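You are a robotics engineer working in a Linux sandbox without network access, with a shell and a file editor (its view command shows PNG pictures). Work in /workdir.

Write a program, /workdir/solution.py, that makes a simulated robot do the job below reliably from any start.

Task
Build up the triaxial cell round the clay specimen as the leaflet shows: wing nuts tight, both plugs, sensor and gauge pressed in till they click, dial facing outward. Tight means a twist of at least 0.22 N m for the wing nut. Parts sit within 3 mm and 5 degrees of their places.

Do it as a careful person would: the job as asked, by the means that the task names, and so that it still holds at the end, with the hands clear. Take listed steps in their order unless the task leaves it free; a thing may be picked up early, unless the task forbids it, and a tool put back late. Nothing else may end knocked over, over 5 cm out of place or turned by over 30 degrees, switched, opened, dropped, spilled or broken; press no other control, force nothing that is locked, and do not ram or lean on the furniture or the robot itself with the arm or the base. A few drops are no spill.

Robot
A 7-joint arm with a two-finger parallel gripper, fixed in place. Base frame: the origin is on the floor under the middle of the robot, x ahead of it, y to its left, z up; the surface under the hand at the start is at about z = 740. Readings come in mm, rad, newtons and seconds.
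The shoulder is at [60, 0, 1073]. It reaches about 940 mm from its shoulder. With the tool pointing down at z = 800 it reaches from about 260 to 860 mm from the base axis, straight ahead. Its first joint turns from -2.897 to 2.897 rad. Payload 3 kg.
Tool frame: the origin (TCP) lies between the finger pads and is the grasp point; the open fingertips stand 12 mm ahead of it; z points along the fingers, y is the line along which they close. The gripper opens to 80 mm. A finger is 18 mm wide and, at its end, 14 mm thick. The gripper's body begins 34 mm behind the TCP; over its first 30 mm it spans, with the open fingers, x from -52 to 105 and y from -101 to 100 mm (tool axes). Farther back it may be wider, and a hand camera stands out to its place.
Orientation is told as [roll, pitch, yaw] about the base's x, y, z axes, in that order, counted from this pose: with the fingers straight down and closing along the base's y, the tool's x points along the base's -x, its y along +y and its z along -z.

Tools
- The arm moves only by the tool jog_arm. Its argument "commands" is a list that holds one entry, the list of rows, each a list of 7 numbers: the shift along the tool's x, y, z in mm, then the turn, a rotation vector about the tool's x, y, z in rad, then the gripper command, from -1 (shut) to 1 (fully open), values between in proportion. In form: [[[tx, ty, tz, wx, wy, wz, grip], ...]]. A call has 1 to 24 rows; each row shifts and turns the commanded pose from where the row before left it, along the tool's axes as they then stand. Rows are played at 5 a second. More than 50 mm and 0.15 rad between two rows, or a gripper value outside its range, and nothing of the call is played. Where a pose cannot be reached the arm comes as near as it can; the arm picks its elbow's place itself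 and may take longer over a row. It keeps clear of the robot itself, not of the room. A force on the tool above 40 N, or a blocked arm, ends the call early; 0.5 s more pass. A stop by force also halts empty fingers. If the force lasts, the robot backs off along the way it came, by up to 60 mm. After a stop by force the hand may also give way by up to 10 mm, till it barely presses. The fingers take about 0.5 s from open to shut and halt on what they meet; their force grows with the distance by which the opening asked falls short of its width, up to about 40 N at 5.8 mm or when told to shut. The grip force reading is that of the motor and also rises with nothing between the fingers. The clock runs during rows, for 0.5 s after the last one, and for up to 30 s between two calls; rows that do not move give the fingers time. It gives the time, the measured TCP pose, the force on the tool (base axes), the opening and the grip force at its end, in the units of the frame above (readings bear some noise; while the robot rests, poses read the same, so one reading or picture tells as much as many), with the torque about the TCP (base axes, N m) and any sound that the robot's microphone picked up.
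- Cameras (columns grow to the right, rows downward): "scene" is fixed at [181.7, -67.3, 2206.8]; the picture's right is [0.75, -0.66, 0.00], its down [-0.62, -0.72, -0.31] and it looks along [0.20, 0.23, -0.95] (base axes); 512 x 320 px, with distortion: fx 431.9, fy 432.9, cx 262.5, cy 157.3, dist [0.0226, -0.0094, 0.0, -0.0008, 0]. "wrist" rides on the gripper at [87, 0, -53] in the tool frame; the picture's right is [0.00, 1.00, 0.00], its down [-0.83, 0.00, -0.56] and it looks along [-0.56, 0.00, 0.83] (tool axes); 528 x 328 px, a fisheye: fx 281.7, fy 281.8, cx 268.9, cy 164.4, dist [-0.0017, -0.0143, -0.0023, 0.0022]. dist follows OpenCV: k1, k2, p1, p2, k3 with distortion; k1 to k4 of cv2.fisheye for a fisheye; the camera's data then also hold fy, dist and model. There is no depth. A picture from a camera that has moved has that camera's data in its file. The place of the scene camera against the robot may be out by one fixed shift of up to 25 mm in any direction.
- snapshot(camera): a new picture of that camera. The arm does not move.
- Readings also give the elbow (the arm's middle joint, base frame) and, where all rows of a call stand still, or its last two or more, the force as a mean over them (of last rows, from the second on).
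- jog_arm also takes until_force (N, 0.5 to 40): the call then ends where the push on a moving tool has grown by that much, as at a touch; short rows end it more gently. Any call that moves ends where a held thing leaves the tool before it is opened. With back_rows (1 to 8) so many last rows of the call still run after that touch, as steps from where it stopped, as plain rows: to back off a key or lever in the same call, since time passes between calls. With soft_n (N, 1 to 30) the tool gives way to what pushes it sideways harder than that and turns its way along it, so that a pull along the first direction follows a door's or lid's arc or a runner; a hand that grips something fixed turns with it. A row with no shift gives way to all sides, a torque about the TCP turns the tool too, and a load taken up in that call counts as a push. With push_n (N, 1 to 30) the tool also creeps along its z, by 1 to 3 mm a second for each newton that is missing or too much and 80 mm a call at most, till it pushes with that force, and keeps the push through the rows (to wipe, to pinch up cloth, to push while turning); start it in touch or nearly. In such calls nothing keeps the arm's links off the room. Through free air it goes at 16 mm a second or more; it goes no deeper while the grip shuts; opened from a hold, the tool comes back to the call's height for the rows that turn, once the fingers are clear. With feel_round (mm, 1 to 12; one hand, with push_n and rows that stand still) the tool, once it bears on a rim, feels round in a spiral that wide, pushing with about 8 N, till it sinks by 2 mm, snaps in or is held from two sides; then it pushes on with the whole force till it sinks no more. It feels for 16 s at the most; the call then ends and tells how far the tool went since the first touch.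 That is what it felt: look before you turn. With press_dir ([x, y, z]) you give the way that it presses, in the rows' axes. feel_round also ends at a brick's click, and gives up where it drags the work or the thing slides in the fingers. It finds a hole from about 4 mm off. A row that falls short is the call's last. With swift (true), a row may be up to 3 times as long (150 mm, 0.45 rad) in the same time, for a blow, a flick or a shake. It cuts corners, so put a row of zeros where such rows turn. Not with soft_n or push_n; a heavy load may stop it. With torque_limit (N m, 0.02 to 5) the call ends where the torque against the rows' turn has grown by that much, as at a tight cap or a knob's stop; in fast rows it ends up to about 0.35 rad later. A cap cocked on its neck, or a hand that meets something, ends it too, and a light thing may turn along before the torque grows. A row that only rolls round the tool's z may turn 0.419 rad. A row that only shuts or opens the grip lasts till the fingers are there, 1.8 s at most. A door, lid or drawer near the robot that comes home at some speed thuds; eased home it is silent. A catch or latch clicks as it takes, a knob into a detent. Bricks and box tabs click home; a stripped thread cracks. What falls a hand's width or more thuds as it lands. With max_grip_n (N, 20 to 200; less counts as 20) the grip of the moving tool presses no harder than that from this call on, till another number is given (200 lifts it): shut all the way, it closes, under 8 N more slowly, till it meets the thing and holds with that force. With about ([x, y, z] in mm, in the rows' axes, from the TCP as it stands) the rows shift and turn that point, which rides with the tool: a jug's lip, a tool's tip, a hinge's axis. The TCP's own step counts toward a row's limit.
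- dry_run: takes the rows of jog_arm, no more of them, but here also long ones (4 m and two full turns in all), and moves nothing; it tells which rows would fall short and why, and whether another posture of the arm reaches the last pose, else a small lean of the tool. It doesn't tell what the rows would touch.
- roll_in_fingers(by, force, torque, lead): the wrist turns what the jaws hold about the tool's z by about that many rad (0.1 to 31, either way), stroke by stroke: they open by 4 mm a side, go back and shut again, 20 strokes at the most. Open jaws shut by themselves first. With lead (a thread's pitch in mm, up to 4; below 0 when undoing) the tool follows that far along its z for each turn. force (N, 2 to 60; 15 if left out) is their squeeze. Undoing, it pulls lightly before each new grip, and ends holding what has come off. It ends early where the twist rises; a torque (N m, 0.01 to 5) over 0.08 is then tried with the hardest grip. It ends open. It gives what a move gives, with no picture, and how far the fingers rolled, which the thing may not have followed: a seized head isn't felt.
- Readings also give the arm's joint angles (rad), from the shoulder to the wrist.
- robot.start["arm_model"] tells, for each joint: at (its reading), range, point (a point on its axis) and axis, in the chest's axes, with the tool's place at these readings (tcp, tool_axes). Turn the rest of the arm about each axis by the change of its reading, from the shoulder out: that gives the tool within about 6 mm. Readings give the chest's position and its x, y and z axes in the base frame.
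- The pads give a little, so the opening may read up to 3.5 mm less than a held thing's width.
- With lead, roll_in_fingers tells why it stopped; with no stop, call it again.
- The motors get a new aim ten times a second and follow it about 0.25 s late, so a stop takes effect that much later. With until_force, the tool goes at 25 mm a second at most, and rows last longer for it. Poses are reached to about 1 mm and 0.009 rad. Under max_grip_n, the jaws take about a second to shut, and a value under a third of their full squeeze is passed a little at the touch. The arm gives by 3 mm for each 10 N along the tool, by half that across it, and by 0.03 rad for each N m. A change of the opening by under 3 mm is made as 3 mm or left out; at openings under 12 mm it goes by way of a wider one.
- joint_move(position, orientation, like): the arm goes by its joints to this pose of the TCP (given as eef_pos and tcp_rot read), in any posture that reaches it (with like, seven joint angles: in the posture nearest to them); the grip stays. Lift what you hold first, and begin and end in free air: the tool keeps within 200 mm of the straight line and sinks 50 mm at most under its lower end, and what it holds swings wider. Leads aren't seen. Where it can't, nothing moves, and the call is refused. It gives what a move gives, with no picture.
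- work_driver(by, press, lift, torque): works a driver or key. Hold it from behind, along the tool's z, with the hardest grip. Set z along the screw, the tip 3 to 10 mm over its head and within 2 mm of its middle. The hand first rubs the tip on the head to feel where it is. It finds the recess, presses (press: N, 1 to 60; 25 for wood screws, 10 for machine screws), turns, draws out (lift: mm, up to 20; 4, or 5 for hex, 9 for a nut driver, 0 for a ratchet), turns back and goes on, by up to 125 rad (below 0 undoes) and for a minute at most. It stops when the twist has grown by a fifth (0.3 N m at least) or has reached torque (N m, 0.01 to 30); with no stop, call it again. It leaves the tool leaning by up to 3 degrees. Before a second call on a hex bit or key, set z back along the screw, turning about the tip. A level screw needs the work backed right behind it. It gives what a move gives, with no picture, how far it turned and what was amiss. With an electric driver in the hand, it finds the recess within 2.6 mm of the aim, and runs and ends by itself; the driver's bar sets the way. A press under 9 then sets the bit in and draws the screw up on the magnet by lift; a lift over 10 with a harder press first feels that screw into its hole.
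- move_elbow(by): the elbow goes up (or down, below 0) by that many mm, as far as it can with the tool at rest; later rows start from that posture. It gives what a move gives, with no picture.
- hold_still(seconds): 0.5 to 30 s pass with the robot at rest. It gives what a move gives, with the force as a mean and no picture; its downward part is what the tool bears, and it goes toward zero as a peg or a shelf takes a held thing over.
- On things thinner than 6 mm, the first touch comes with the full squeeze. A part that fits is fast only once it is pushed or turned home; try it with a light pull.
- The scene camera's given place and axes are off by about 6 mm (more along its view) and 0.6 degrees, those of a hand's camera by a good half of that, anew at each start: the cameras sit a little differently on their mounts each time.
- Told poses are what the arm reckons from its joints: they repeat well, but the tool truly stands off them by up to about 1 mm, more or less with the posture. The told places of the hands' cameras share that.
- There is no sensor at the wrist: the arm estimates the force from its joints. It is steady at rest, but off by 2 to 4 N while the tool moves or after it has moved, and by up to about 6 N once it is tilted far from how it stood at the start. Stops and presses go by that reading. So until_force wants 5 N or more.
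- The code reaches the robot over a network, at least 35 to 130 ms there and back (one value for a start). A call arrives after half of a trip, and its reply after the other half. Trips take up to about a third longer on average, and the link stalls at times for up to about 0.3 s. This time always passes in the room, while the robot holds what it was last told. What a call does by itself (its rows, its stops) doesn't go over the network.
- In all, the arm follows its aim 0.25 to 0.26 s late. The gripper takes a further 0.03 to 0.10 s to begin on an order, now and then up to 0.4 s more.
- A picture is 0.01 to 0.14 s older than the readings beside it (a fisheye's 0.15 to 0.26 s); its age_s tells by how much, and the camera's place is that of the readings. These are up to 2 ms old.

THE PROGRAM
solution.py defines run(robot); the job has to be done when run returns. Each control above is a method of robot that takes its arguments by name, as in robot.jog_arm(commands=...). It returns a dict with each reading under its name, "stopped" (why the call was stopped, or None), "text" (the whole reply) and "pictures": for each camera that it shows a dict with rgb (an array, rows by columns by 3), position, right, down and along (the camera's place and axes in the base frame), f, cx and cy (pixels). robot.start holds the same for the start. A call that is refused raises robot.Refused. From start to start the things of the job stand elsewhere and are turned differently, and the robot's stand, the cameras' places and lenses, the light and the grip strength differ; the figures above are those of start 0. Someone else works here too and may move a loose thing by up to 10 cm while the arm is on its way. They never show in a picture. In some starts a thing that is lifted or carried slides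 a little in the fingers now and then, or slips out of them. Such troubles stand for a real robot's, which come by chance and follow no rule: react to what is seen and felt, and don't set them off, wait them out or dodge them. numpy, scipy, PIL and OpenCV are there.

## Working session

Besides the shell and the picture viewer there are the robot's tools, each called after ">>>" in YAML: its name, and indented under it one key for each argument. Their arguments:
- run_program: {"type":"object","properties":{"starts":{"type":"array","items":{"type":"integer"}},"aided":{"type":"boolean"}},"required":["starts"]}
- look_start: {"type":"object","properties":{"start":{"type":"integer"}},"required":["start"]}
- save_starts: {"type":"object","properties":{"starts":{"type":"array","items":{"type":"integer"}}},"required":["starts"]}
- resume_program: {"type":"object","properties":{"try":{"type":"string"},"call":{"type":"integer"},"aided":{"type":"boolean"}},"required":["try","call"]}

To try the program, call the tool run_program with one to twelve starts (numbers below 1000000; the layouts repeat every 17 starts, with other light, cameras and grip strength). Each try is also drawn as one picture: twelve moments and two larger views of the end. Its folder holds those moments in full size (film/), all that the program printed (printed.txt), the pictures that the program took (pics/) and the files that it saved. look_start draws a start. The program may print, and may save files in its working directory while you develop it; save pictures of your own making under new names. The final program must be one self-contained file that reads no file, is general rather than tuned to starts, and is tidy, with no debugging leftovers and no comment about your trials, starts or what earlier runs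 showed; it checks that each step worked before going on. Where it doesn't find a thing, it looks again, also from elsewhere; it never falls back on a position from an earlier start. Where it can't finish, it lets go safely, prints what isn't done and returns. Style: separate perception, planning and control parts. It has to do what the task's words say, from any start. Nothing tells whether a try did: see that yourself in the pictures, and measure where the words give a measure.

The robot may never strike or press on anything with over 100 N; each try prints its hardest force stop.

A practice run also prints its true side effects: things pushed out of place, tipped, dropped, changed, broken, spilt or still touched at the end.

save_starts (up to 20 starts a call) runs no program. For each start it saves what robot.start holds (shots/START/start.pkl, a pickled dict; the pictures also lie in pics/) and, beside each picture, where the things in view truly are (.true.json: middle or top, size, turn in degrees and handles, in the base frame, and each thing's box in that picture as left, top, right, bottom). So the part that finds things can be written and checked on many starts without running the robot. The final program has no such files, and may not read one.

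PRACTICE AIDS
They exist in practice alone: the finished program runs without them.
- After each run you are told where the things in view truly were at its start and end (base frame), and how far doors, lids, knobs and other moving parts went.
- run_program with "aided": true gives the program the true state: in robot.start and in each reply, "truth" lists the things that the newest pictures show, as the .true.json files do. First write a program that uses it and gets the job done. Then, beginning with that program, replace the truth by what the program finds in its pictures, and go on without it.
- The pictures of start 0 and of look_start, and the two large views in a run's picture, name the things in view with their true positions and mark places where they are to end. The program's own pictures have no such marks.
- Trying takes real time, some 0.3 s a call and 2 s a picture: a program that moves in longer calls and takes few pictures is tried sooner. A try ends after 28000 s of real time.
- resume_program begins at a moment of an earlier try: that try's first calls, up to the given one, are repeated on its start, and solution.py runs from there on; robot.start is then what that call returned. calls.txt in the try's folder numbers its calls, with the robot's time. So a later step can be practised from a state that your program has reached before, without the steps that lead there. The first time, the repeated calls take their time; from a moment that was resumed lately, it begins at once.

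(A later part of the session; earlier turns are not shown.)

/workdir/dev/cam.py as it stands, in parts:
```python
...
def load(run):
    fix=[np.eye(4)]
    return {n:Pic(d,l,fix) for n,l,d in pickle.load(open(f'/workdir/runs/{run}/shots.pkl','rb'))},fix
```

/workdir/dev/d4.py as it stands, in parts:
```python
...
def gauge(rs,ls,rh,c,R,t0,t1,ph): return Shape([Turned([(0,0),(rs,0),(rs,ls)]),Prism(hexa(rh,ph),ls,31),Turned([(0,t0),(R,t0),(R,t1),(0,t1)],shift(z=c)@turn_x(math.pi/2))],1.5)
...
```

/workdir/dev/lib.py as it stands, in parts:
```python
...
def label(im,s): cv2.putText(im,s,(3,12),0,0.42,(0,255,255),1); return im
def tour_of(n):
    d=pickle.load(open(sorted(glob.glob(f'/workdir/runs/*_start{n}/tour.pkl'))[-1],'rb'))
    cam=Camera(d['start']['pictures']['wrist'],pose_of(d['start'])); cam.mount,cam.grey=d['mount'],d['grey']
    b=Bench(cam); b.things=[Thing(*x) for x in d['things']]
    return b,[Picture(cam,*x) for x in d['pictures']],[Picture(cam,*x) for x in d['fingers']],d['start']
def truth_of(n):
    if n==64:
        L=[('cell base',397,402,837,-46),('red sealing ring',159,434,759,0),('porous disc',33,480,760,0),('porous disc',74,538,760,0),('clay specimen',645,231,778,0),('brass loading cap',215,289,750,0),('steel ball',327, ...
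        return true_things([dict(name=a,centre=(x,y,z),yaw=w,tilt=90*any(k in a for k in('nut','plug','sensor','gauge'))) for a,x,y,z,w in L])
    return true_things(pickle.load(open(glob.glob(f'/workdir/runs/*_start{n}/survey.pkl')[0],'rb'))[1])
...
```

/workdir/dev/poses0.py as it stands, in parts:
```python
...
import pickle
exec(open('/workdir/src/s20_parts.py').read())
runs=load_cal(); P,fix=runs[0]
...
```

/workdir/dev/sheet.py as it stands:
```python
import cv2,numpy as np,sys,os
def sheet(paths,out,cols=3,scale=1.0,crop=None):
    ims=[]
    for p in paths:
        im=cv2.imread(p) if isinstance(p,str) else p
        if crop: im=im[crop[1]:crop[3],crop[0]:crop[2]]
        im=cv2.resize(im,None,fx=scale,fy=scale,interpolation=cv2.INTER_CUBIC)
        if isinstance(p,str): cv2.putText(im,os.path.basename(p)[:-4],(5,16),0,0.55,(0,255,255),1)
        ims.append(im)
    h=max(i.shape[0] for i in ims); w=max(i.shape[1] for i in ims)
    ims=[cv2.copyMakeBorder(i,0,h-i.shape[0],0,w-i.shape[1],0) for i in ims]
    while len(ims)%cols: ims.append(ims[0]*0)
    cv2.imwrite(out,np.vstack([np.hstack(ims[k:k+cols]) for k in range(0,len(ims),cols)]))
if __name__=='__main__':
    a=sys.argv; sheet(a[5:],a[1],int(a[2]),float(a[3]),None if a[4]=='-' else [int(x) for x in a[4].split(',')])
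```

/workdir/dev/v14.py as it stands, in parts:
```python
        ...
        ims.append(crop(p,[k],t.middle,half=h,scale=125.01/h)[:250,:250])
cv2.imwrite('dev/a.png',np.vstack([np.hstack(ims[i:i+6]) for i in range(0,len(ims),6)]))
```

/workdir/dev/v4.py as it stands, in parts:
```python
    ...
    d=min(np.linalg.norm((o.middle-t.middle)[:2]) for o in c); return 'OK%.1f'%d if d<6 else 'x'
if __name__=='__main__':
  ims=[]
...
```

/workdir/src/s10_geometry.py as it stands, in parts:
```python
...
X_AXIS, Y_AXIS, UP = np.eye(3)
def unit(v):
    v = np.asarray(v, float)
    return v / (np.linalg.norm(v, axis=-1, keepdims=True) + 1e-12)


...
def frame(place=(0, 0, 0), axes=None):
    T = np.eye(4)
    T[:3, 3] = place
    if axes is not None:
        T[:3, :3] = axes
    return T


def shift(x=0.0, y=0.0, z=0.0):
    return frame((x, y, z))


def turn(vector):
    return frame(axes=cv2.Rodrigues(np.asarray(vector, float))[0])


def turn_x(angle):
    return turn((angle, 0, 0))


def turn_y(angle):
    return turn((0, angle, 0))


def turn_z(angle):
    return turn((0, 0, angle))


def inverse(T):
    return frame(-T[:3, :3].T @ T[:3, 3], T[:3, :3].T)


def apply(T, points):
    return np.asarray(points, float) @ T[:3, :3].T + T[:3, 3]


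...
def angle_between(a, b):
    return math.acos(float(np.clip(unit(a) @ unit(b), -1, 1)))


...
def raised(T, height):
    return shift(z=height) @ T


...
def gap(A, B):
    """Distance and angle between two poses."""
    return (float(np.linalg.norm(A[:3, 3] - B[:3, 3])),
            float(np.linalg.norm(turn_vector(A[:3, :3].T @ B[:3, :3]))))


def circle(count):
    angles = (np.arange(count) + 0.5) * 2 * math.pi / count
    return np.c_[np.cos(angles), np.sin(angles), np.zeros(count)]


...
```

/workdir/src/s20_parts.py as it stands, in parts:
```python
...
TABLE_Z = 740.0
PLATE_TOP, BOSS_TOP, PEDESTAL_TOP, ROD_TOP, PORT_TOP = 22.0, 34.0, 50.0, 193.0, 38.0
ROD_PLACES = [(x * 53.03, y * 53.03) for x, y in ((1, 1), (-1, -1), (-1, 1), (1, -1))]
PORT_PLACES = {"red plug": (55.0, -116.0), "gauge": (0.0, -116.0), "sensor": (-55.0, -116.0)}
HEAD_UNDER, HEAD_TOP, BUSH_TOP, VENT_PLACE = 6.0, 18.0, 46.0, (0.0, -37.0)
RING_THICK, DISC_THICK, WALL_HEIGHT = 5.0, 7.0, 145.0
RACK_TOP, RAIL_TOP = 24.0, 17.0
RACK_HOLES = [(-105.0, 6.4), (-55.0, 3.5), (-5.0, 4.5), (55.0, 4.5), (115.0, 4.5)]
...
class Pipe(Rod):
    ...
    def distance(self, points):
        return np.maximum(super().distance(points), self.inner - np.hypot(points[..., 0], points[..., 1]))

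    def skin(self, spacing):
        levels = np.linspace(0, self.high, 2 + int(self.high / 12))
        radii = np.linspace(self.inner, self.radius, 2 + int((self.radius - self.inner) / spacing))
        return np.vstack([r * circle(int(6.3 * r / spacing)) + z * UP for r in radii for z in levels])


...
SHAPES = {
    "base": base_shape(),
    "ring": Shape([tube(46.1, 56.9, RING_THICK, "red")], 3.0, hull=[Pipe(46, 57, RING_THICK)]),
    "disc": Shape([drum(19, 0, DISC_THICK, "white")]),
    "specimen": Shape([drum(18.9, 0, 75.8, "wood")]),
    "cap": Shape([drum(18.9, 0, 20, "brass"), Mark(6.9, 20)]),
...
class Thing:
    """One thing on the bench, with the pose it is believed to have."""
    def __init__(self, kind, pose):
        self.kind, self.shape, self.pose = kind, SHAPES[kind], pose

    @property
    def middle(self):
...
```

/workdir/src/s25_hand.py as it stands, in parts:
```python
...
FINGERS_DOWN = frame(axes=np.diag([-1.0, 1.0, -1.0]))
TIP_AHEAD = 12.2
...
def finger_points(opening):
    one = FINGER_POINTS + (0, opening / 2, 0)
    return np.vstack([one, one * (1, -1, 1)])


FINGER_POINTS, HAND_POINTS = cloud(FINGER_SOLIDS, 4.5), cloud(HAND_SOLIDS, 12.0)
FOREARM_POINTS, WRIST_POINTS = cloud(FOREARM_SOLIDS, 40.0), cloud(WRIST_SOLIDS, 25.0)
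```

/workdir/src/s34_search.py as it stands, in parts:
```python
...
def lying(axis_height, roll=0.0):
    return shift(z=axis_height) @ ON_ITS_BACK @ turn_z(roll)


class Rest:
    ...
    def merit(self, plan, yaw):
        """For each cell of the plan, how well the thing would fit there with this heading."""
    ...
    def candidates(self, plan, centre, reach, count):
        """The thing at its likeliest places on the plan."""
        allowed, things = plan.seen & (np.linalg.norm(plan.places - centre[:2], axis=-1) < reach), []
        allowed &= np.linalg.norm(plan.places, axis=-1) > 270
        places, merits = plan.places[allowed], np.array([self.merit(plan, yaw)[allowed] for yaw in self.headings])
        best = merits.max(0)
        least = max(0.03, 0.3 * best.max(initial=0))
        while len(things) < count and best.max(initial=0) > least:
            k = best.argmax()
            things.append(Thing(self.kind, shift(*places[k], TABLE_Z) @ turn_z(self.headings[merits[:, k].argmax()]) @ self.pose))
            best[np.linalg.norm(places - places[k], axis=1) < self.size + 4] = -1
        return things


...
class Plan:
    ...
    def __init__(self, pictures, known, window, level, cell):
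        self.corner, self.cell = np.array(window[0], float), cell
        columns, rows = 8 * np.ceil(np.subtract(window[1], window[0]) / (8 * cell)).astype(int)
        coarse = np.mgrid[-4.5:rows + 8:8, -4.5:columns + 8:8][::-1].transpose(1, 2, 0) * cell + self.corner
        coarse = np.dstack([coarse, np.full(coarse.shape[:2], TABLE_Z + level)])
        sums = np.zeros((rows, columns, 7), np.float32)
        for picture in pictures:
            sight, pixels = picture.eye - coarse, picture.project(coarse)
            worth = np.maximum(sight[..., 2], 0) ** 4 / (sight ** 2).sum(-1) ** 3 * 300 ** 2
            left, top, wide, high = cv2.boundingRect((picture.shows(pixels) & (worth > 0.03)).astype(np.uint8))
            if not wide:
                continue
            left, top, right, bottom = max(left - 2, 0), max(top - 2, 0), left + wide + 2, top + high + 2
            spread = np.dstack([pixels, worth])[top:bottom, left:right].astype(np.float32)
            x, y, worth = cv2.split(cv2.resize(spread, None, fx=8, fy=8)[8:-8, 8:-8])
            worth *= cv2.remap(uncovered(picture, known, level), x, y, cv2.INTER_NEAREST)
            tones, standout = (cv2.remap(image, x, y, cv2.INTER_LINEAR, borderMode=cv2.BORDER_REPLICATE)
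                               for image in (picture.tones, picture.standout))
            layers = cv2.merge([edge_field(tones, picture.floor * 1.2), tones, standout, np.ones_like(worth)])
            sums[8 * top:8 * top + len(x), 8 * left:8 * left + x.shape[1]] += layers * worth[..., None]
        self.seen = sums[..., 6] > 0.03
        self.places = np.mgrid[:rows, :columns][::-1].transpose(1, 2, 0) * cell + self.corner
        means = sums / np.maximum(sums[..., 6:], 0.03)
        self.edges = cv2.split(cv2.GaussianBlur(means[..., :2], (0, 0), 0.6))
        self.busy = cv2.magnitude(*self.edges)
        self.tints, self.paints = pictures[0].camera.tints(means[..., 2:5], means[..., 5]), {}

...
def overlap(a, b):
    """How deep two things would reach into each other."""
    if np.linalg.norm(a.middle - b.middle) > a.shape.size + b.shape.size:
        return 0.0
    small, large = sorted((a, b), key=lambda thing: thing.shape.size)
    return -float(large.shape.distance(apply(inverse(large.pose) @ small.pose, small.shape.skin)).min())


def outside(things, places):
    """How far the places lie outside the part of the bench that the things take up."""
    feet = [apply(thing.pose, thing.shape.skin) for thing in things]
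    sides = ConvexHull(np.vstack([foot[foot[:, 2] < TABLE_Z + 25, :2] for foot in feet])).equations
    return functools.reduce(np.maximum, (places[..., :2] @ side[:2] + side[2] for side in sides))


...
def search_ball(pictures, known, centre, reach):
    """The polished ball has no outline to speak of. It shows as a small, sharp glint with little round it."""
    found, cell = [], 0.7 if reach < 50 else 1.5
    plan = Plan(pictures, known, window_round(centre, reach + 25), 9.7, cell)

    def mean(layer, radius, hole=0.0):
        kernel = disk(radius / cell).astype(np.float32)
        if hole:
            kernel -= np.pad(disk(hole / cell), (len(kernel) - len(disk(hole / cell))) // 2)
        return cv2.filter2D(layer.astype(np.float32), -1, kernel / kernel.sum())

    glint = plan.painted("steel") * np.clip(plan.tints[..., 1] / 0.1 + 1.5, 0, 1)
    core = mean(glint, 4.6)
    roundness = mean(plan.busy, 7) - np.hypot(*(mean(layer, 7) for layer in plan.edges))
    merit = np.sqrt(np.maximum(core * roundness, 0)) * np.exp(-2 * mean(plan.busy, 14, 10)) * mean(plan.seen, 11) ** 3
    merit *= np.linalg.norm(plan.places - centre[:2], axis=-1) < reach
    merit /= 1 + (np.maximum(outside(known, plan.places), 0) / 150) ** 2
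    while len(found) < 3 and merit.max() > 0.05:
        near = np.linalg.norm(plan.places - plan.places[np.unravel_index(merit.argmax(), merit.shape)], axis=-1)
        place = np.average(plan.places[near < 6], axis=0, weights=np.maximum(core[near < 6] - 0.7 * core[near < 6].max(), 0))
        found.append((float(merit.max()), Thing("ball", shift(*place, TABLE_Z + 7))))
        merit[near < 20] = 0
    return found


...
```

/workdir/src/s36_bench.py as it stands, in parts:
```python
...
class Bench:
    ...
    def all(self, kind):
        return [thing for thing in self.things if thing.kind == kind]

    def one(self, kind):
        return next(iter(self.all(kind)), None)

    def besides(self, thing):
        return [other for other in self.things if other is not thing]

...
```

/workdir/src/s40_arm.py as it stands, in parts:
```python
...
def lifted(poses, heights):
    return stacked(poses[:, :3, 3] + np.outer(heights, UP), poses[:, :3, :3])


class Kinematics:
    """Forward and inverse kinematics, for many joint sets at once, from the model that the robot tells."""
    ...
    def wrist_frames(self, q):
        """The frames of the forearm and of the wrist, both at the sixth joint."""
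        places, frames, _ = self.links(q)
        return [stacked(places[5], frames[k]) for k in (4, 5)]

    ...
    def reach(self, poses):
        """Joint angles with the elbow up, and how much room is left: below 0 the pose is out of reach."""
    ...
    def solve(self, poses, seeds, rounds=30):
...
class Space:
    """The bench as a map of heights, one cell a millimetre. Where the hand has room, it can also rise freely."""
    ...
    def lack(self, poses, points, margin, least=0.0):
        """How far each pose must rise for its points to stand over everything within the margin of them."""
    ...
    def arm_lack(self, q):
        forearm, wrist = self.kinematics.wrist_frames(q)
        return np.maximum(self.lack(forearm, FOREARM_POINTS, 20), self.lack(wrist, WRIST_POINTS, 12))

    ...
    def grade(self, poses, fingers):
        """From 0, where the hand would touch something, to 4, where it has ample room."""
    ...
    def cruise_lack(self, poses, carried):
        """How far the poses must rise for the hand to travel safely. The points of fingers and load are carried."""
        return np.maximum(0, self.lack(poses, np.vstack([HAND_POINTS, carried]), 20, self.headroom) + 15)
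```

```bash
cd /workdir; python3 - <<'EOF'
s=open('src/s34_search.py').read()
s=s.replace('''        places, merits = plan.places[allowed], np.array([self.merit(plan, yaw)[allowed] for yaw in self.headings])
        best = merits.max(0)
''','''        places, merits = plan.places[allowed], np.array([self.merit(plan, yaw)[allowed] for yaw in self.headings])
        best = merits.max(0) * plan.likely[allowed]
''')
s=s.replace('''        self.tints, self.paints = pictures[0]''','''        self.likely = 1 / (1 + (np.maximum(outside(known, self.places), 0) / 180) ** 2)
        self.tints, self.paints = pictures[0]''')
s=s.replace('''    merit *= np.linalg.norm(plan.places - centre[:2], axis=-1) < reach
    merit /= 1 + (np.maximum(outside(known, plan.places), 0) / 150) ** 2
''','''    merit *= plan.likely * (np.linalg.norm(plan.places - centre[:2], axis=-1) < reach)
''')
s=s.replace('''    feet = [apply(thing.pose, thing.shape.skin) for thing in things]
    sides = ConvexHull(np.vstack([foot[foot[:, 2] < TABLE_Z + 25, :2] for foot in feet])).equations
''','''    if len(things) < 4:
        return np.zeros(places.shape[:-1])
    points = np.vstack([apply(thing.pose, thing.shape.skin) for thing in things])
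    sides = ConvexHull(points[points[:, 2] < TABLE_Z + 25, :2]).equations
''')
s=s.replace('''    small, large = sorted((a, b), key=lambda thing: thing.shape.size)
''','''    if a.kind == b.kind and np.linalg.norm(a.middle - b.middle) < 0.7 * a.shape.size:
        return a.shape.size
    small, large = sorted((a, b), key=lambda thing: thing.shape.size)
''')
open('src/s34_search.py','w').write(s)
s=open('src/s20_parts.py').read()
s=s.replace('''        self.kind, self.shape, self.pose = kind, SHAPES[kind], pose
''','''        self.kind, self.shape, self.pose = kind, SHAPES[kind], pose
        self.merit, self.fitted = 0.0, False
''')
open('src/s20_parts.py','w').write(s)
EOF
cat > src/s50_holds.py <<'EOF'
# ============================================================================
# Planning, 3: ways to hold each part
# ============================================================================

CLOSING_ALONG_X = turn_z(math.pi / 2) @ FINGERS_DOWN
TIP_ROOM = 1.0

# For each part: the opening on it, the height of the fingertips over its foot, and the height of its axis when it lies.
GRIPS = {"ring": (64.3, -3.2, None), "disc": (38.0, 1.0, None), "specimen": (38.0, 52.0, 19.0), "cap": (38.0, 2.8, 19.0),
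         "ball": (14.0, -5.6, None), "wall": (66.3, 129.8, None), "head": (32.0, 20.8, None), "nut": (45.6, 3.0, 9.5),
         "ram": (22.0, 56.0, 11.0), "vent plug": (16.0, 9.5, 8.0), "red plug": (19.0, 14.0, 9.5),
         "sensor": (22.0, 34.0, 11.0), "gauge": (50.0, 39.5, 11.0)}
HELD_FROM_INSIDE = {"ring": 70.0, "wall": 80.0}
GENTLE = {"specimen": 20.0, "ball": 20.0}


class Hold:
    """The tool's pose in a part's frame, and the opening that the fingers have on the part.

    Only an exact hold fixes the part well enough to put it into something.
    """

    def __init__(self, kind, pose, width, exact, cost):
        self.kind, self.pose, self.width, self.exact, self.cost = kind, pose, width, exact, cost

    def slack(self, spare):
        """The opening that leaves so much room to the part."""
        return self.width - 1.4 * spare if self.kind in HELD_FROM_INSIDE else min(80.0, self.width + spare)


def tip_drop(lean):
    """How far the lowest corner of a fingertip lies under the TCP."""
    return TIP_AHEAD * abs(math.cos(lean)) + 8.8 * abs(math.sin(lean))


def pinches(kind, centre, lean, width, exact=True, cost=0.0):
    """A pinch along the x of the centre's frame, leaning from its z toward its -y, with the camera on either side."""
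    return [Hold(kind, centre @ turn_x(lean) @ CLOSING_ALONG_X @ turn_z(flip), width, exact, cost) for flip in (0, math.pi)]


def standing_holds(kind):
    width, tips, _ = GRIPS[kind]
    holds = []
    for lean in np.radians((0, 8, 16, 24, 32, 40, 50)):
        cost = 6 * lean ** 2
        if kind == "nut":
            holds += pinches(kind, shift(z=2 + tip_drop(lean)) @ turn_z(math.pi / 2), lean, 19.0, lean == 0, cost)
        elif kind not in HELD_FROM_INSIDE or lean < 0.45:
            holds += pinches(kind, shift(z=tips + tip_drop(lean)), lean, width, cost=cost)
        if kind == "ring":
            holds += pinches(kind, shift(z=0.7 + tip_drop(lean)), lean, width, cost=cost + 3)
    return holds


def lying_holds(kind, rises=(0.0,)):
    """Holds for a part that lies with its -y upward: across it, and roughly by its ends or elsewhere round the gauge."""
    width, tips, axis = GRIPS[kind]
    length, holds = float(np.ptp(SHAPES[kind].skin[:, 2])), []
    for tilt, rise in itertools.product(np.radians((-50, -40, -30, -15, 0, 15, 30, 40, 50)), rises):
        lean, cost = math.pi / 2 + tilt, 1.0 + 2.5 * rise
        off = max(0.0, tip_drop(tilt) + TIP_ROOM - axis) + rise
        if kind == "gauge":
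            for about in np.radians(range(-90, 90, 30)):
                holds += pinches(kind, shift(0, -off, 53.6) @ turn_y(about), lean, width, cost=cost + 3 * abs(about))
        elif kind == "nut":
            holds += pinches(kind, shift(0, -off, 17.5), lean, width, False, cost)
        else:
            holds += pinches(kind, shift(0, -off, tips + tip_drop(lean)), lean, width, cost=cost)
            if length < 70:
                holds += pinches(kind, shift(0, -off, length / 2) @ turn_y(math.pi / 2), lean, length, False, cost + 4)
    return holds


def spun(holds, change, exact=True):
    return [Hold(hold.kind, change @ hold.pose, hold.width, hold.exact and exact, hold.cost) for hold in holds]


def levelled(part):
    """The pose that a lying part would have if it did not lean on anything, turned about where it is pinched."""
    up = part.pose[:3, 1] * np.sign(part.pose[2, 1])
    pivot = frame(apply(part.pose, (0, 0, 53.6 if part.kind == "gauge" else 17.5)))
    pose = pivot @ turn(unit(np.cross(up, UP)) * angle_between(up, UP)) @ inverse(pivot) @ part.pose
    return raised(pose, TABLE_Z + GRIPS[part.kind][2] - pose[2, 3])


def holds_for(part):
    """All holds in which only the fingers' pads meet the part."""
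    kind, holds = part.kind, standing_holds(part.kind)
    if GRIPS[kind][2]:
        holds += lying_holds(kind, (0.0, 2.5, 5.0) if part.leaning and kind == "gauge" else (0.0,))
    if kind in ("nut", "gauge"):
        holds += spun(holds, turn_z(math.pi))
        if part.leaning:
            flat = lying_holds(kind) + spun(lying_holds(kind), turn_z(math.pi))
            holds += spun(flat, inverse(part.pose) @ levelled(part), False)
    if kind == "head":
        holds = [hold for angle in np.radians(range(0, 360, 15)) for hold in spun(holds, turn_z(angle))]

    def clear(hold):
        fingers = part.shape.distance(apply(hold.pose, finger_points(hold.slack(5))))
        return fingers.min() > 1 and part.shape.distance(apply(hold.pose, HAND_POINTS)).min() > 3
    return list(filter(clear, holds))
EOF
cat > src/s52_plan.py <<'EOF'
# ============================================================================
# Planning, 4: the leaflet's steps, and the transfers that bring a part to its seat
# ============================================================================

class Seat:
    """A part's place on its host, the way it goes in, and how far over that place it is let go."""

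    def __init__(self, name, kind, host, place, way, release=0.0):
        self.name, self.kind, self.host, self.place, self.way, self.release = name, kind, host, place, way, release
        self.part = None

    def pose(self, bench):
        return bench.one(self.host).pose @ shift(*self.place)


def leaflet_seats():
    specimen, upper_disc, cap = PEDESTAL_TOP + DISC_THICK + np.cumsum([0, 76, DISC_THICK])
    wall = PLATE_TOP + RING_THICK
    head = wall + WALL_HEIGHT - HEAD_UNDER
    return [Seat("sealing ring", "ring", "base", (0, 0, PLATE_TOP), "drop", 17.0),
            Seat("lower disc", "disc", "base", (0, 0, PEDESTAL_TOP), "set"),
            Seat("specimen", "specimen", "base", (0, 0, specimen), "set"),
            Seat("upper disc", "disc", "base", (0, 0, upper_disc), "set"),
            Seat("loading cap", "cap", "base", (0, 0, cap), "set"),
            Seat("ball", "ball", "base", (0, 0, cap + 23), "drop", 3.5),
            Seat("cell wall", "wall", "base", (0, 0, wall), "slide"),
            Seat("cell head", "head", "base", (0, 0, head), "slide"),
            *[Seat(f"wing nut {k + 1}", "nut", "head", (*place, HEAD_TOP), "screw", 7.0) for k, place in enumerate(ROD_PLACES)],
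            Seat("vent plug", "vent plug", "head", (*VENT_PLACE, HEAD_TOP - 8), "press"),
            Seat("loading ram", "ram", "head", (0, 0, cap + 30 - head), "slide"),
            *[Seat(kind, kind, "base", (*place, PORT_TOP - 11), "press") for kind, place in PORT_PLACES.items()]]


ANY_SPIN = np.radians(range(0, 360, 15))
RACKED = {"vent plug": (3.5, 8.0), "red plug": (4.5, 11.0), "sensor": (4.5, 11.0), "gauge": (4.5, 11.0), "ram": (6.4, 20.0)}
SPARES = ((11.0, 0.0), (6.0, 4.0))
CRAMPED = np.array([np.inf, 12.0, 5.0, 1.5, 0.0])


class Stand:
    """A pose in which a part can be left, the spins about its z that make no difference, and the way it gets there."""

    def __init__(self, pose, spins, way="set", host=None, cost=0.0):
        self.pose, self.spins, self.way, self.host, self.cost = pose, spins, way, host, cost


def own_spins(kind):
    return {"head": [0.0], "gauge": [0.0], "nut": [0.0, math.pi]}.get(kind, ANY_SPIN)


class Transfer:
    """One pick and place. For each end: the part's pose, spun to suit the hold, and the opening of the free fingers."""

    def __init__(self, hold, start, stand, end, cost):
        self.hold, self.stand, self.cost = hold, stand, cost
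        (self.start, self.start_opening), (self.end, self.end_opening) = start, end


class Planner:
    """Finds the cheapest chain of transfers for a part, by way of free places on the bench and holes in the rack."""

    def __init__(self, space, bench, part):
        self.space, self.bench, self.part, self.holds = space, bench, part, holds_for(part)
        self.own_costs = np.array([hold.cost for hold in self.holds])

    def free_spots(self, count=4):
        """Open places on the bench that are in easy reach and not far from the part."""
        kinematics, others = self.space.kinematics, self.bench.besides(self.part)
        spots = np.mgrid[0:900:15, -900:900:15, TABLE_Z:TABLE_Z + 1].reshape(3, -1).T
        radii = np.linalg.norm(spots[:, :2] - kinematics.shoulder[:2], axis=1)
        keep = (radii > 330) & (radii < 760) & (outside(self.bench.footprint, spots) < -0.7 * self.part.shape.size)
        spots, radii, room = spots[keep], radii[keep], np.inf
        for other in others:
            points = apply(other.pose, other.shape.skin[::3])
            apart = np.linalg.norm(spots[:, None, :2] - points[:, :2], axis=2) - np.maximum(points[:, 2] - TABLE_Z - 25, 0) / 2
            room = np.minimum(room, apart.min(1) - self.part.shape.size)
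        costs = 0.1 * np.maximum(70 - room, 0) + np.abs(radii - 540) / 120
        costs += np.linalg.norm(spots - self.part.middle, axis=1) / 300 + np.where(room < 8, np.inf, 0)
        chosen = []
        while len(chosen) < count and np.isfinite(costs.min(initial=np.inf)):
            chosen.append((spots[costs.argmin()], 0.3 * costs.min()))
            costs[np.linalg.norm(spots - chosen[-1][0], axis=1) < 70] = np.inf
        return chosen

    def bench_stands(self):
        kind, stands = self.part.kind, []
        rests = [shift(z=-SHAPES[kind].skin[:, 2].min())] * (kind not in RACKED)
        if kind in RACKED and kind != "ram" or kind == "nut":
            rests += [lying(GRIPS[kind][2], roll) for roll in (0, math.pi)[:1 + (kind == "gauge")]]
        for (spot, cost), rest in itertools.product(self.free_spots(), rests):
            is_round = rest[2, 2] > 0.9 and own_spins(kind) is ANY_SPIN
            middle = apply(rest, SHAPES[kind].middle) * (1, 1, 0)
            stands += [Stand(frame(spot) @ turn_z(yaw) @ frame(-middle) @ rest, own_spins(kind), cost=cost)
                       for yaw in ([0.0] if is_round else ANY_SPIN[::2])]
        return stands

    def rack_stands(self):
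        kind, rack = self.part.kind, self.bench.one("rack")
        if kind not in RACKED or rack is None:
            return []
        stands = [Stand(rack.pose @ shift(x, 0, RACK_TOP - RACKED[kind][1]) @ turn_z(yaw), own_spins(kind), "slide", rack, 4.0)
                  for x, radius in RACK_HOLES if radius == RACKED[kind][0] for yaw in (ANY_SPIN if kind == "gauge" else [0.0])]
        others = [other for other in self.bench.besides(self.part) if other is not rack]
        return [stand for stand in stands if all(overlap(Thing(kind, stand.pose), other) < 0.01 for other in others)]

    def ease(self, tools, holds):
        """For each tool pose, how hard it is for hand and arm to work there, and the opening that suits it."""
        space, costs, openings = self.space, np.full(len(tools), np.inf), np.zeros(len(tools))
        widths = np.array([hold.width for hold in holds])
        fine = (tools[:, 2, 2] < 0.1) & (np.linalg.norm(tools[:, :3, 3] - 207 * tools[:, :3, 2] - space.kinematics.shoulder, axis=1) < 810)
        for width, (spare, extra) in itertools.product(set(widths), SPARES):
            chosen = np.flatnonzero(fine & (widths == width) & (costs > extra))
            if len(chosen):
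                opening = holds[chosen[0]].slack(spare)
                cost = extra + CRAMPED[space.grade(tools[chosen], np.vstack([finger_points(opening), finger_points(width)]))]
                openings[chosen[cost < costs[chosen]]] = opening
                costs[chosen] = np.minimum(costs[chosen], cost)
        chosen = np.flatnonzero(np.isfinite(costs))
        if len(chosen):
            q, room = space.kinematics.reach(tools[chosen])
            rises = space.cruise_lack(tools[chosen], finger_points(80)) + self.part.shape.size
            room = np.minimum(room, space.kinematics.solve(lifted(tools[chosen], rises), q, 15)[1])
            azimuths = np.abs(q[:, 0])
            costs[chosen] += 25 * np.maximum(0.35 - room, 0) + 10 * np.maximum(azimuths - 1.6, 0) + 0.4 * np.abs(q[:, 4])
            costs[chosen[(room < 0.02) | (space.arm_lack(q) > -5)]] = np.inf
        return costs, openings

    def rate(self, stands):
        """For each stand and hold: the cost of working there, and the spin and the opening that go with it."""
        spins = [np.array([stand.pose @ turn_z(spin) for spin in stand.spins]) for stand in stands]
        poses = np.array([hold.pose for hold in self.holds])
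        tools = (np.concatenate(spins)[:, None] @ poses).reshape(-1, 4, 4)
        costs, openings = (values.reshape(-1, len(poses)) for values in self.ease(tools, self.holds * (len(tools) // len(poses))))
        first, columns = 0, np.arange(len(poses))
        for stand, choices in zip(stands, spins):
            best = first + costs[first:first + len(choices)].argmin(0)
            stand.costs, stand.ends = costs[best, columns], list(zip(choices[best - first], openings[best, columns]))
            stand.arrivals = stand.costs + self.own_costs + stand.cost + 12
            stand.arrivals[[stand.host is not None and not hold.exact for hold in self.holds]] = np.inf
            first += len(choices)

    def first_transfer(self, goal=None, shunned=()):
        """The first transfer on the way to the goal, or to any other place if there is no goal. None if there is none."""
        start = Stand(self.part.pose, own_spins(self.part.kind))
        self.rate([start] + [goal] * bool(goal))
        for tool in shunned:
            start.costs = start.costs + [15 * (gap(pose @ hold.pose, tool)[1] < 0.4) for hold, (pose, _) in zip(self.holds, start.ends)]
        stands, further = [goal] * bool(goal), [0.0] * bool(goal)
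        if not goal or (start.costs + goal.arrivals).min() > 26:
            stops = self.bench_stands() + self.rack_stands()
            if stops:
                self.rate(stops)
                stands, further = stands + stops, further + list(self.remaining(stops, goal))
        if not stands:
            return None
        totals = start.costs + np.array([stand.arrivals + cost for stand, cost in zip(stands, further)])
        k, h = np.unravel_index(totals.argmin(), totals.shape)
        return Transfer(self.holds[h], start.ends[h], stands[k], stands[k].ends[h], totals[k, h]) if np.isfinite(totals[k, h]) else None

    @staticmethod
    def remaining(stops, goal):
        """For each stop, the cost of the rest of the way: by one more transfer or up to three."""
        if not goal:
            return np.zeros(len(stops))
        costs, arrivals = np.array([stop.costs for stop in stops]), np.array([stop.arrivals for stop in stops])
        rest = (costs + goal.arrivals).min(1)
        for _ in range(2):
            rest = np.minimum(rest, (costs + (arrivals + rest[:, None]).min(0)).min(1))
        return rest


def goal_of(seat, bench):
    spins = [0.0] if seat.kind in ("head", "gauge") else ANY_SPIN
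    return Stand(raised(seat.pose(bench), seat.release), spins, seat.way, bench.one(seat.host))
EOF
python3 - <<'EOF'
s=open('/workdir/src/s20_parts.py').read()
s+='''
    @property
    def leaning(self):
        """Whether it lies propped on something or rolled onto one side."""
        return self.kind in ("nut", "gauge") and not self.upright and abs(self.pose[2, 1]) < 0.997
'''
open('/workdir/src/s20_parts.py','w').write(s)
EOF
cat > dev/p1.py <<'EOF'
exec(open('/workdir/dev/lib.py').read())
def describe(t,kin):
    a,b=t.start@t.hold.pose,t.end@t.hold.pose
    tl=lambda T:round(math.degrees(math.acos(-T[2,2])))
    w={'set':'T','slide':'R'}.get(t.stand.way) if t.stand.host is None or t.stand.host.kind=='rack' else 'G'
    return f"{w}{tl(a)}/{tl(b)}"+('n' if abs(t.start_opening-t.hold.width)<9 or abs(t.end_opening-t.hold.width)<9 else '')
for n in map(int,sys.argv[1:]):
    b,P,F,start=tour_of(n); T=truth_of(n); kin=Kinematics(start); t0=time.time()
    K=[Thing(*x) for x in pickle.load(open(f'/workdir/dev/found{n}.pkl','rb'))]
    if n in(62,66): K=[k for k in K if k.kind!='nut']+[t for t in T if t.kind=='nut']
    K=[k for k in K if k.kind!='ball']+[t for t in T if t.kind=='ball']
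    b.things=K; b.footprint=[Thing(t.kind,t.pose) for t in K]; out=[]
    for seat in leaflet_seats():
        part=[t for t in b.all(seat.kind) if not t.fitted][0]; s=seat.kind[:4]+':'; c=None
        for k in range(4):
            sp=Space(kin,b.besides(part),80); goal=goal_of(seat,b)
            t=Planner(sp,b,part).first_transfer(goal)
            if t is None: s+=f'FAIL(r{kin.radius(part.middle):.0f})'; break
            c=c or t.cost; s+=describe(t,kin); part.pose=t.stand.pose
            if t.stand is goal: break
        part.pose=seat.pose(b); part.fitted=True
        if c is None or c>(33 if seat.kind=='nut' else 19): out.append(s+f'={c or 0:.0f}')
    print(n,round(time.time()-t0),' '.join(out),flush=True)
EOF
time OMP_NUM_THREADS=1 python3 dev/p1.py 51
```

```text
51 46 ring:FAIL(r464)=0 nut:FAIL(r699)=0 nut:FAIL(r432)=0 nut:FAIL(r751)=0 nut:FAIL(r821)=0 vent:T30/30G50/40=34 red :FAIL(r657)=0 gaug:T0/0R50/40G16/16=45 sens:T0/0G0/90=31
real	0m47.640s
user	0m39.319s
sys	0m8.227s
```

```bash
cd /workdir; cat > dev/p2.py <<'EOF'
exec(open('/workdir/dev/lib.py').read())
n=int(sys.argv[1]); kinds=sys.argv[2:]
b,P,F,start=tour_of(n); T=truth_of(n); kin=Kinematics(start); t0=time.time()
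K=[Thing(*x) for x in pickle.load(open(f'/workdir/dev/found{n}.pkl','rb'))]
if n in(62,66): K=[k for k in K if k.kind!='nut']+[t for t in T if t.kind=='nut']
b.things=K; b.footprint=[Thing(t.kind,t.pose) for t in K]
def desc(h):
    z=h.pose[:3,2]; return f'{math.degrees(math.acos(-z[2])):.0f}{"u" if h.pose[2,0]>1e-3 else ""}{"" if h.exact else "r"}'
for seat in leaflet_seats():
    part=[t for t in b.all(seat.kind) if not t.fitted][0]
    if seat.kind in kinds:
        kinds.remove(seat.kind)
        sp=Space(kin,b.besides(part),80); goal=goal_of(seat,b); pl=Planner(sp,b,part); st=Stand(part.pose,own_spins(part.kind)); pl.rate([st,goal])
        print(seat.kind,len(pl.holds),part.middle,part.pose[:3,2])
        print('  all',' '.join(desc(h) for h in pl.holds[:60]))
        for nm,s in (('start',st),('goal',goal)): print('  ',nm,' '.join(f'{desc(h)}={c:.0f}' for h,c in zip(pl.holds,s.costs) if np.isfinite(c)))
        print('   spots',pl.free_spots())
    part.pose=seat.pose(b); part.fitted=True
EOF
OMP_NUM_THREADS=1 python3 dev/p2.py 51 ring nut "red plug" sensor "vent plug"
```

```text
ring 22 [258.5  419.62 759.5 ] [0. 0. 1.]
  all 0 0 0 0 8 8u 8 8u 16 16u 16 16u 24 24u 24 24u 32 32u 40 40u 50 50u
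   start 0=0 0=0 0=0 0=0 8=0 8u=0 8=0 8u=0 16=0 16u=0 16=0 16u=0 24=0 24u=0 24=0 24u=0 32=0 32u=0 40=0 40u=0 50u=0
   goal 
   spots [(array([435., 165., 740.]), np.float64(2.4761111890374483))]
nut 64 [757.39 -41.94 749.5 ] [ 0.07 -1.   -0.  ]
  all 0 0 8r 8ur 16r 16ur 24r 24ur 32r 32ur 40r 40ur 50r 50ur 40r 40ur 50r 50ur 60r 60ur 75r 75ur 90r 90ur 105r 105ur 120r 120ur 130r 130ur 140r 140ur 0 0 8r 8ur 16r 16ur 24r 24ur 32r 32ur 40r 40ur 50r 50ur 40r 40ur 50r 50ur 60r 60ur 75r 75ur 90r 90ur 105r 105ur 120r 120ur
   start 40r=0 50r=0 60r=0 60ur=0 75r=0 75ur=0 90r=0 90ur=0 105r=2 105ur=0 120ur=0 40r=0 50r=0 60r=0 60ur=0 75r=0 75ur=0 90r=0 90ur=0 105r=2 105ur=0 120ur=0
   goal 0=0 0=0 8r=0 8ur=0 16r=0 16ur=0 24r=0 24ur=0 32r=0 32ur=0 40r=0 40ur=0 50r=0 50ur=0 40r=0 40ur=0 50r=0 50ur=0 60r=1 60ur=1 75r=1 75ur=1 0=0 0=0 8r=0 8ur=0 16r=0 16ur=0 24r=0 24ur=0 32r=0 32ur=0 40r=0 40ur=0 50r=0 50ur=0 40r=0 40ur=0 50r=0 50ur=0 60r=1 60ur=1 75r=1 75ur=1
   spots [(array([645.,  15., 740.]), np.float64(0.7656772590890234)), (array([315., 570., 740.]), np.float64(0.9656988711451568)), (array([240., 615., 740.]), np.float64(1.0877197415644921)), (array([375., 615., 740.]), np.float64(1.1370667390599962))]
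vent plug 50 [361.66 156.67 748.  ] [-0.18  0.98  0.  ]
  all 0 0 8 8u 16 16u 24 24u 32 32u 40 40u 50 50u 40 40u 90r 90r 50 50u 90r 90r 60 60u 90r 90r 75 75u 90r 90r 90 90u 90r 90r 105 105u 90r 90r 120 120u 90r 90r 130 130u 90r 90r 140 140u 90r 90r
   start 90r=0 90r=1 90r=0 90r=0 60=2 60u=7 90r=0 90r=0 75=5 75u=4 90r=3 90r=3 90=7 90u=7 90r=8 90r=8 105=7 105u=7 90r=2 90r=2 120=6 120u=6 90r=8 90r=8 130u=5 90r=5 90r=5 140u=5 90r=13 90r=13
   goal 0=2 0=2 8=2 8u=2 16=2 16u=2 24=2 24u=2 32=2 32u=2 40=6 40u=5 40=5 40u=5 50=13 50u=13 60=22
   spots [(array([495., 135., 740.]), np.float64(0.34704617303353685)), (array([630.,  15., 740.]), np.float64(0.3787780392806028)), (array([420., 150., 740.]), np.float64(0.4346856248609671)), (array([315., 555., 740.]), np.float64(0.5980882238185372))]
red plug 50 [637.65 313.13 749.5 ] [-0.55  0.83 -0.  ]
  all 0 0 8 8u 16 16u 24 24u 32 32u 40 40u 50 50u 40 40u 90r 90r 50 50u 90r 90r 60 60u 90r 90r 75 75u 90r 90r 90 90u 90r 90r 105 105u 90r 90r 120 120u 90r 90r 130 130u 90r 90r 140 140u 90r 90r
   start 
   goal 8=5 16=0 24=0 32=0 32u=2 40=1 40u=1 50=1 50u=1 40=1 40u=1 50=1 50u=0 60u=0 75u=6
   spots [(array([495., 135., 740.]), np.float64(0.44012479631336743)), (array([630.,  15., 740.]), np.float64(0.5295531260709828)), (array([315., 570., 740.]), np.float64(0.6230617519298046)), (array([420., 135., 740.]), np.float64(0.6706178356751115))]
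sensor 50 [579.3  263.28 751.  ] [0.79 0.61 0.  ]
  all 0 0 8 8u 16 16u 24 24u 32 32u 40 40u 50 50u 40 40u 90r 90r 50 50u 90r 90r 60 60u 90r 90r 75 75u 90r 90r 90 90u 90r 90r 105 105u 90r 90r 120 120u 90r 90r 130 130u 90r 90r 140 140u 90r 90r
   start 90r=2 90r=0 90r=5 90r=5 90r=2 90r=0 90r=0 90r=0 90r=2 90r=2 90r=5 90r=5
   goal 8=5 16=5 24=8 32=9 32u=2 40=9 40u=2 50=11 50u=2 40=8 40u=1 50=14 50u=0 60u=0 75u=1 90u=0
   spots [(array([480., 150., 740.]), np.float64(0.3864867516375364)), (array([420., 195., 740.]), np.float64(0.5450345922350698)), (array([345., 240., 740.]), np.float64(0.654738829504195)), (array([315., 585., 740.]), np.float64(0.6613526070194359))]
```

```bash
cd /workdir; cat > dev/p3.py <<'EOF'
exec(open('/workdir/dev/lib.py').read())
def draw(K,kin,tools=(),scale=0.55):
    sp=Space(kin,K,80); h=sp.maps[1]; im=cv2.applyColorMap((np.sqrt(np.clip(h/270,0,1))*255).astype(np.uint8),cv2.COLORMAP_TURBO)
    P=lambda p:(int(p[1]-sp.corner[1]),int(p[0]-sp.corner[0]))
    for r in (300,790): cv2.circle(im,P(kin.shoulder),r,(255,255,255),1)
    for T in tools:
        for p in apply(T,HAND_POINTS[::3]): cv2.circle(im,P(p),1,(255,255,255),-1)
    im=np.ascontiguousarray(im[::-1,::-1])
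    for t in K:
        if t.kind in('red plug','sensor','vent plug','gauge','ram','ball','cap','specimen'):
            x,y=P(t.middle); cv2.putText(im,t.kind[:3],(im.shape[1]-x,im.shape[0]-y-15),0,0.7,(255,255,255),2)
    return cv2.resize(im,None,fx=scale,fy=scale,interpolation=cv2.INTER_AREA)
if __name__=='__main__':
    ims=[]
    for n in map(int,sys.argv[1:]):
        b,P,F,start=tour_of(n); kin=Kinematics(start)
        K=[Thing(*x) for x in pickle.load(open(f'/workdir/dev/found{n}.pkl','rb'))]
        ims.append(label(draw(K,kin,scale=0.42),str(n)))
    sheet(ims,'dev/a.png',3)
EOF
python3 dev/p3.py 51 52 53 55 59 62 63 65 66
```

```text
(no output)
```

View /workdir/dev/a.png

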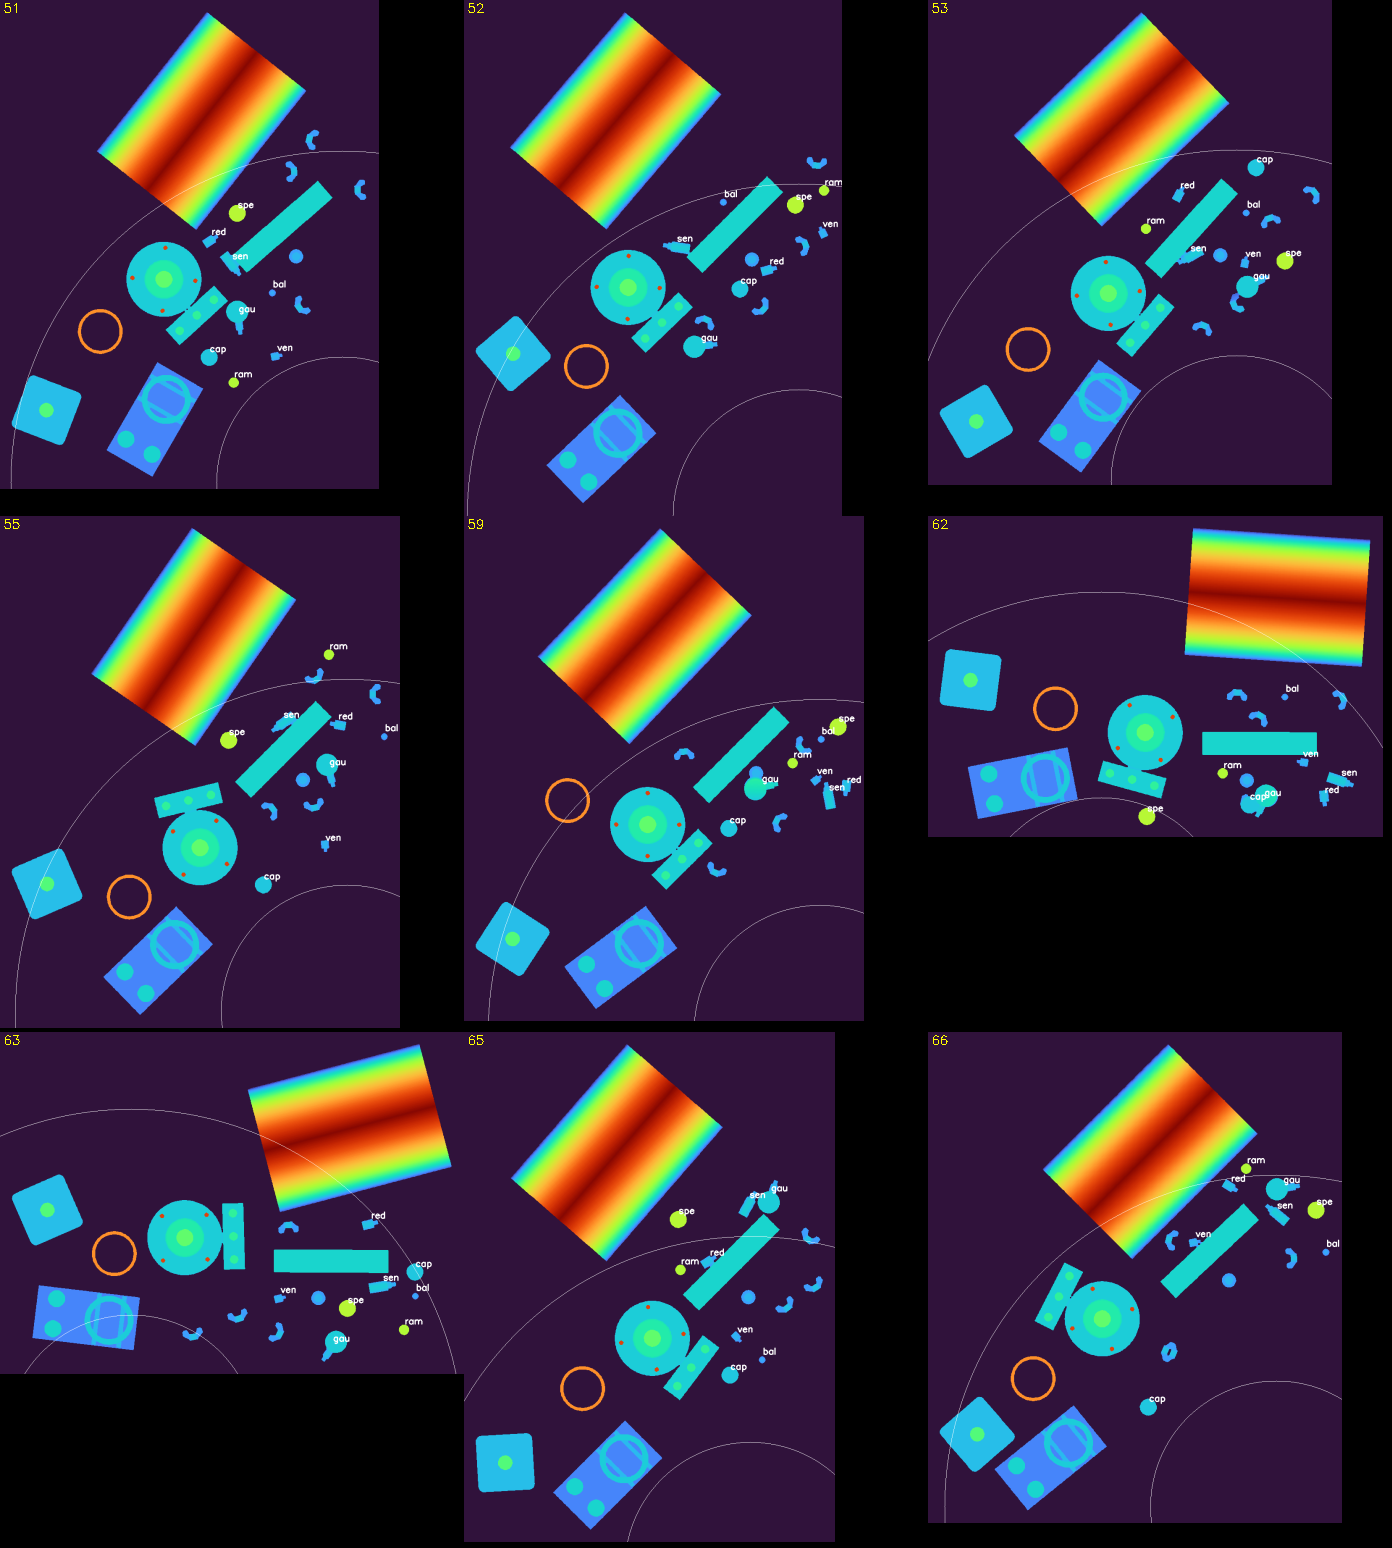

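```bash
cd /workdir; cat > dev/p4.py <<'EOF'
exec(open('/workdir/dev/lib.py').read())
n=51
b,P,F,start=tour_of(n); kin=Kinematics(start)
K=[Thing(*x) for x in pickle.load(open(f'/workdir/dev/found{n}.pkl','rb'))]
b.things=K; b.footprint=[Thing(t.kind,t.pose) for t in K]
seat=leaflet_seats()[0]; part=b.one('ring'); sp=Space(kin,b.besides(part),80); goal=goal_of(seat,b); h=holds_for(part)[0]
T=np.array([goal.pose@turn_z(a)@h.pose for a in (0,math.pi/2,math.pi,-math.pi/2)])
for m in (1,4,7): print(m,sp.lack(T,finger_points(49),m),sp.lack(T,finger_points(64.3),m),sp.lack(T,HAND_POINTS,m))
q,room=kin.reach(T); print(room,sp.arm_lack(q)); f,w=kin.wrist_frames(q); print(sp.lack(f,FOREARM_POINTS,20),sp.lack(w,WRIST_POINTS,12),w[0],T[0])
part=b.one('nut'); sp=Space(kin,b.besides(part),80); pl=Planner(sp,b,part); st=pl.bench_stands(); pl.rate(st); print(len(st)); print(st[0].pose,st[0].costs)
EOF
python3 dev/p4.py
```

```text
1 [-1.8 -1.8 -1.8 -1.8] [-1.8 -1.8 -1.8 -1.8] [-32. -32. -32. -32.]
4 [-1.8 -1.8 -1.8 -1.8] [-1.8 -1.8 -1.8 -1.8] [-32. -32. -32. -32.]
7 [14.2 14.2 14.2 14.2] [-1.8 -1.8 -1.8 -1.8] [-32. -32. -32. -32.]
[0.99 0.98 0.45 0.49] [7.55 7.55 7.55 7.55]
[-74. -74. -74. -74.] [7.55 7.55 7.55 7.55] [[ -0.75  -0.66   0.   478.3 ]
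 [ -0.66   0.75   0.   367.16]
 [ -0.     0.    -1.   994.95]
 [  0.     0.     0.     1.  ]] [[ -0.74  -0.67   0.   544.51]
 [ -0.67   0.74   0.   425.2 ]
 [ -0.    -0.    -1.   788.  ]
 [  0.     0.     0.     1.  ]]
96
[[  1.   0.   0. 645.]
 [  0.   1.   0.  15.]
 [  0.   0.   1. 740.]
 [  0.   0.   0.   1.]] [0.   0.   0.   0.   0.   0.   0.67 0.   3.89 0.    inf 1.51  inf  inf  inf 0.38  inf 0.41  inf  inf  inf  inf  inf  inf  inf  inf  inf  inf  inf  inf  inf  inf 0.
 0.   0.   0.   0.   0.   0.67 0.   3.89 0.    inf 1.51  inf  inf  inf 0.38  inf 0.41  inf  inf  inf  inf  inf  inf  inf  inf  inf  inf  inf  inf  inf  inf]
```

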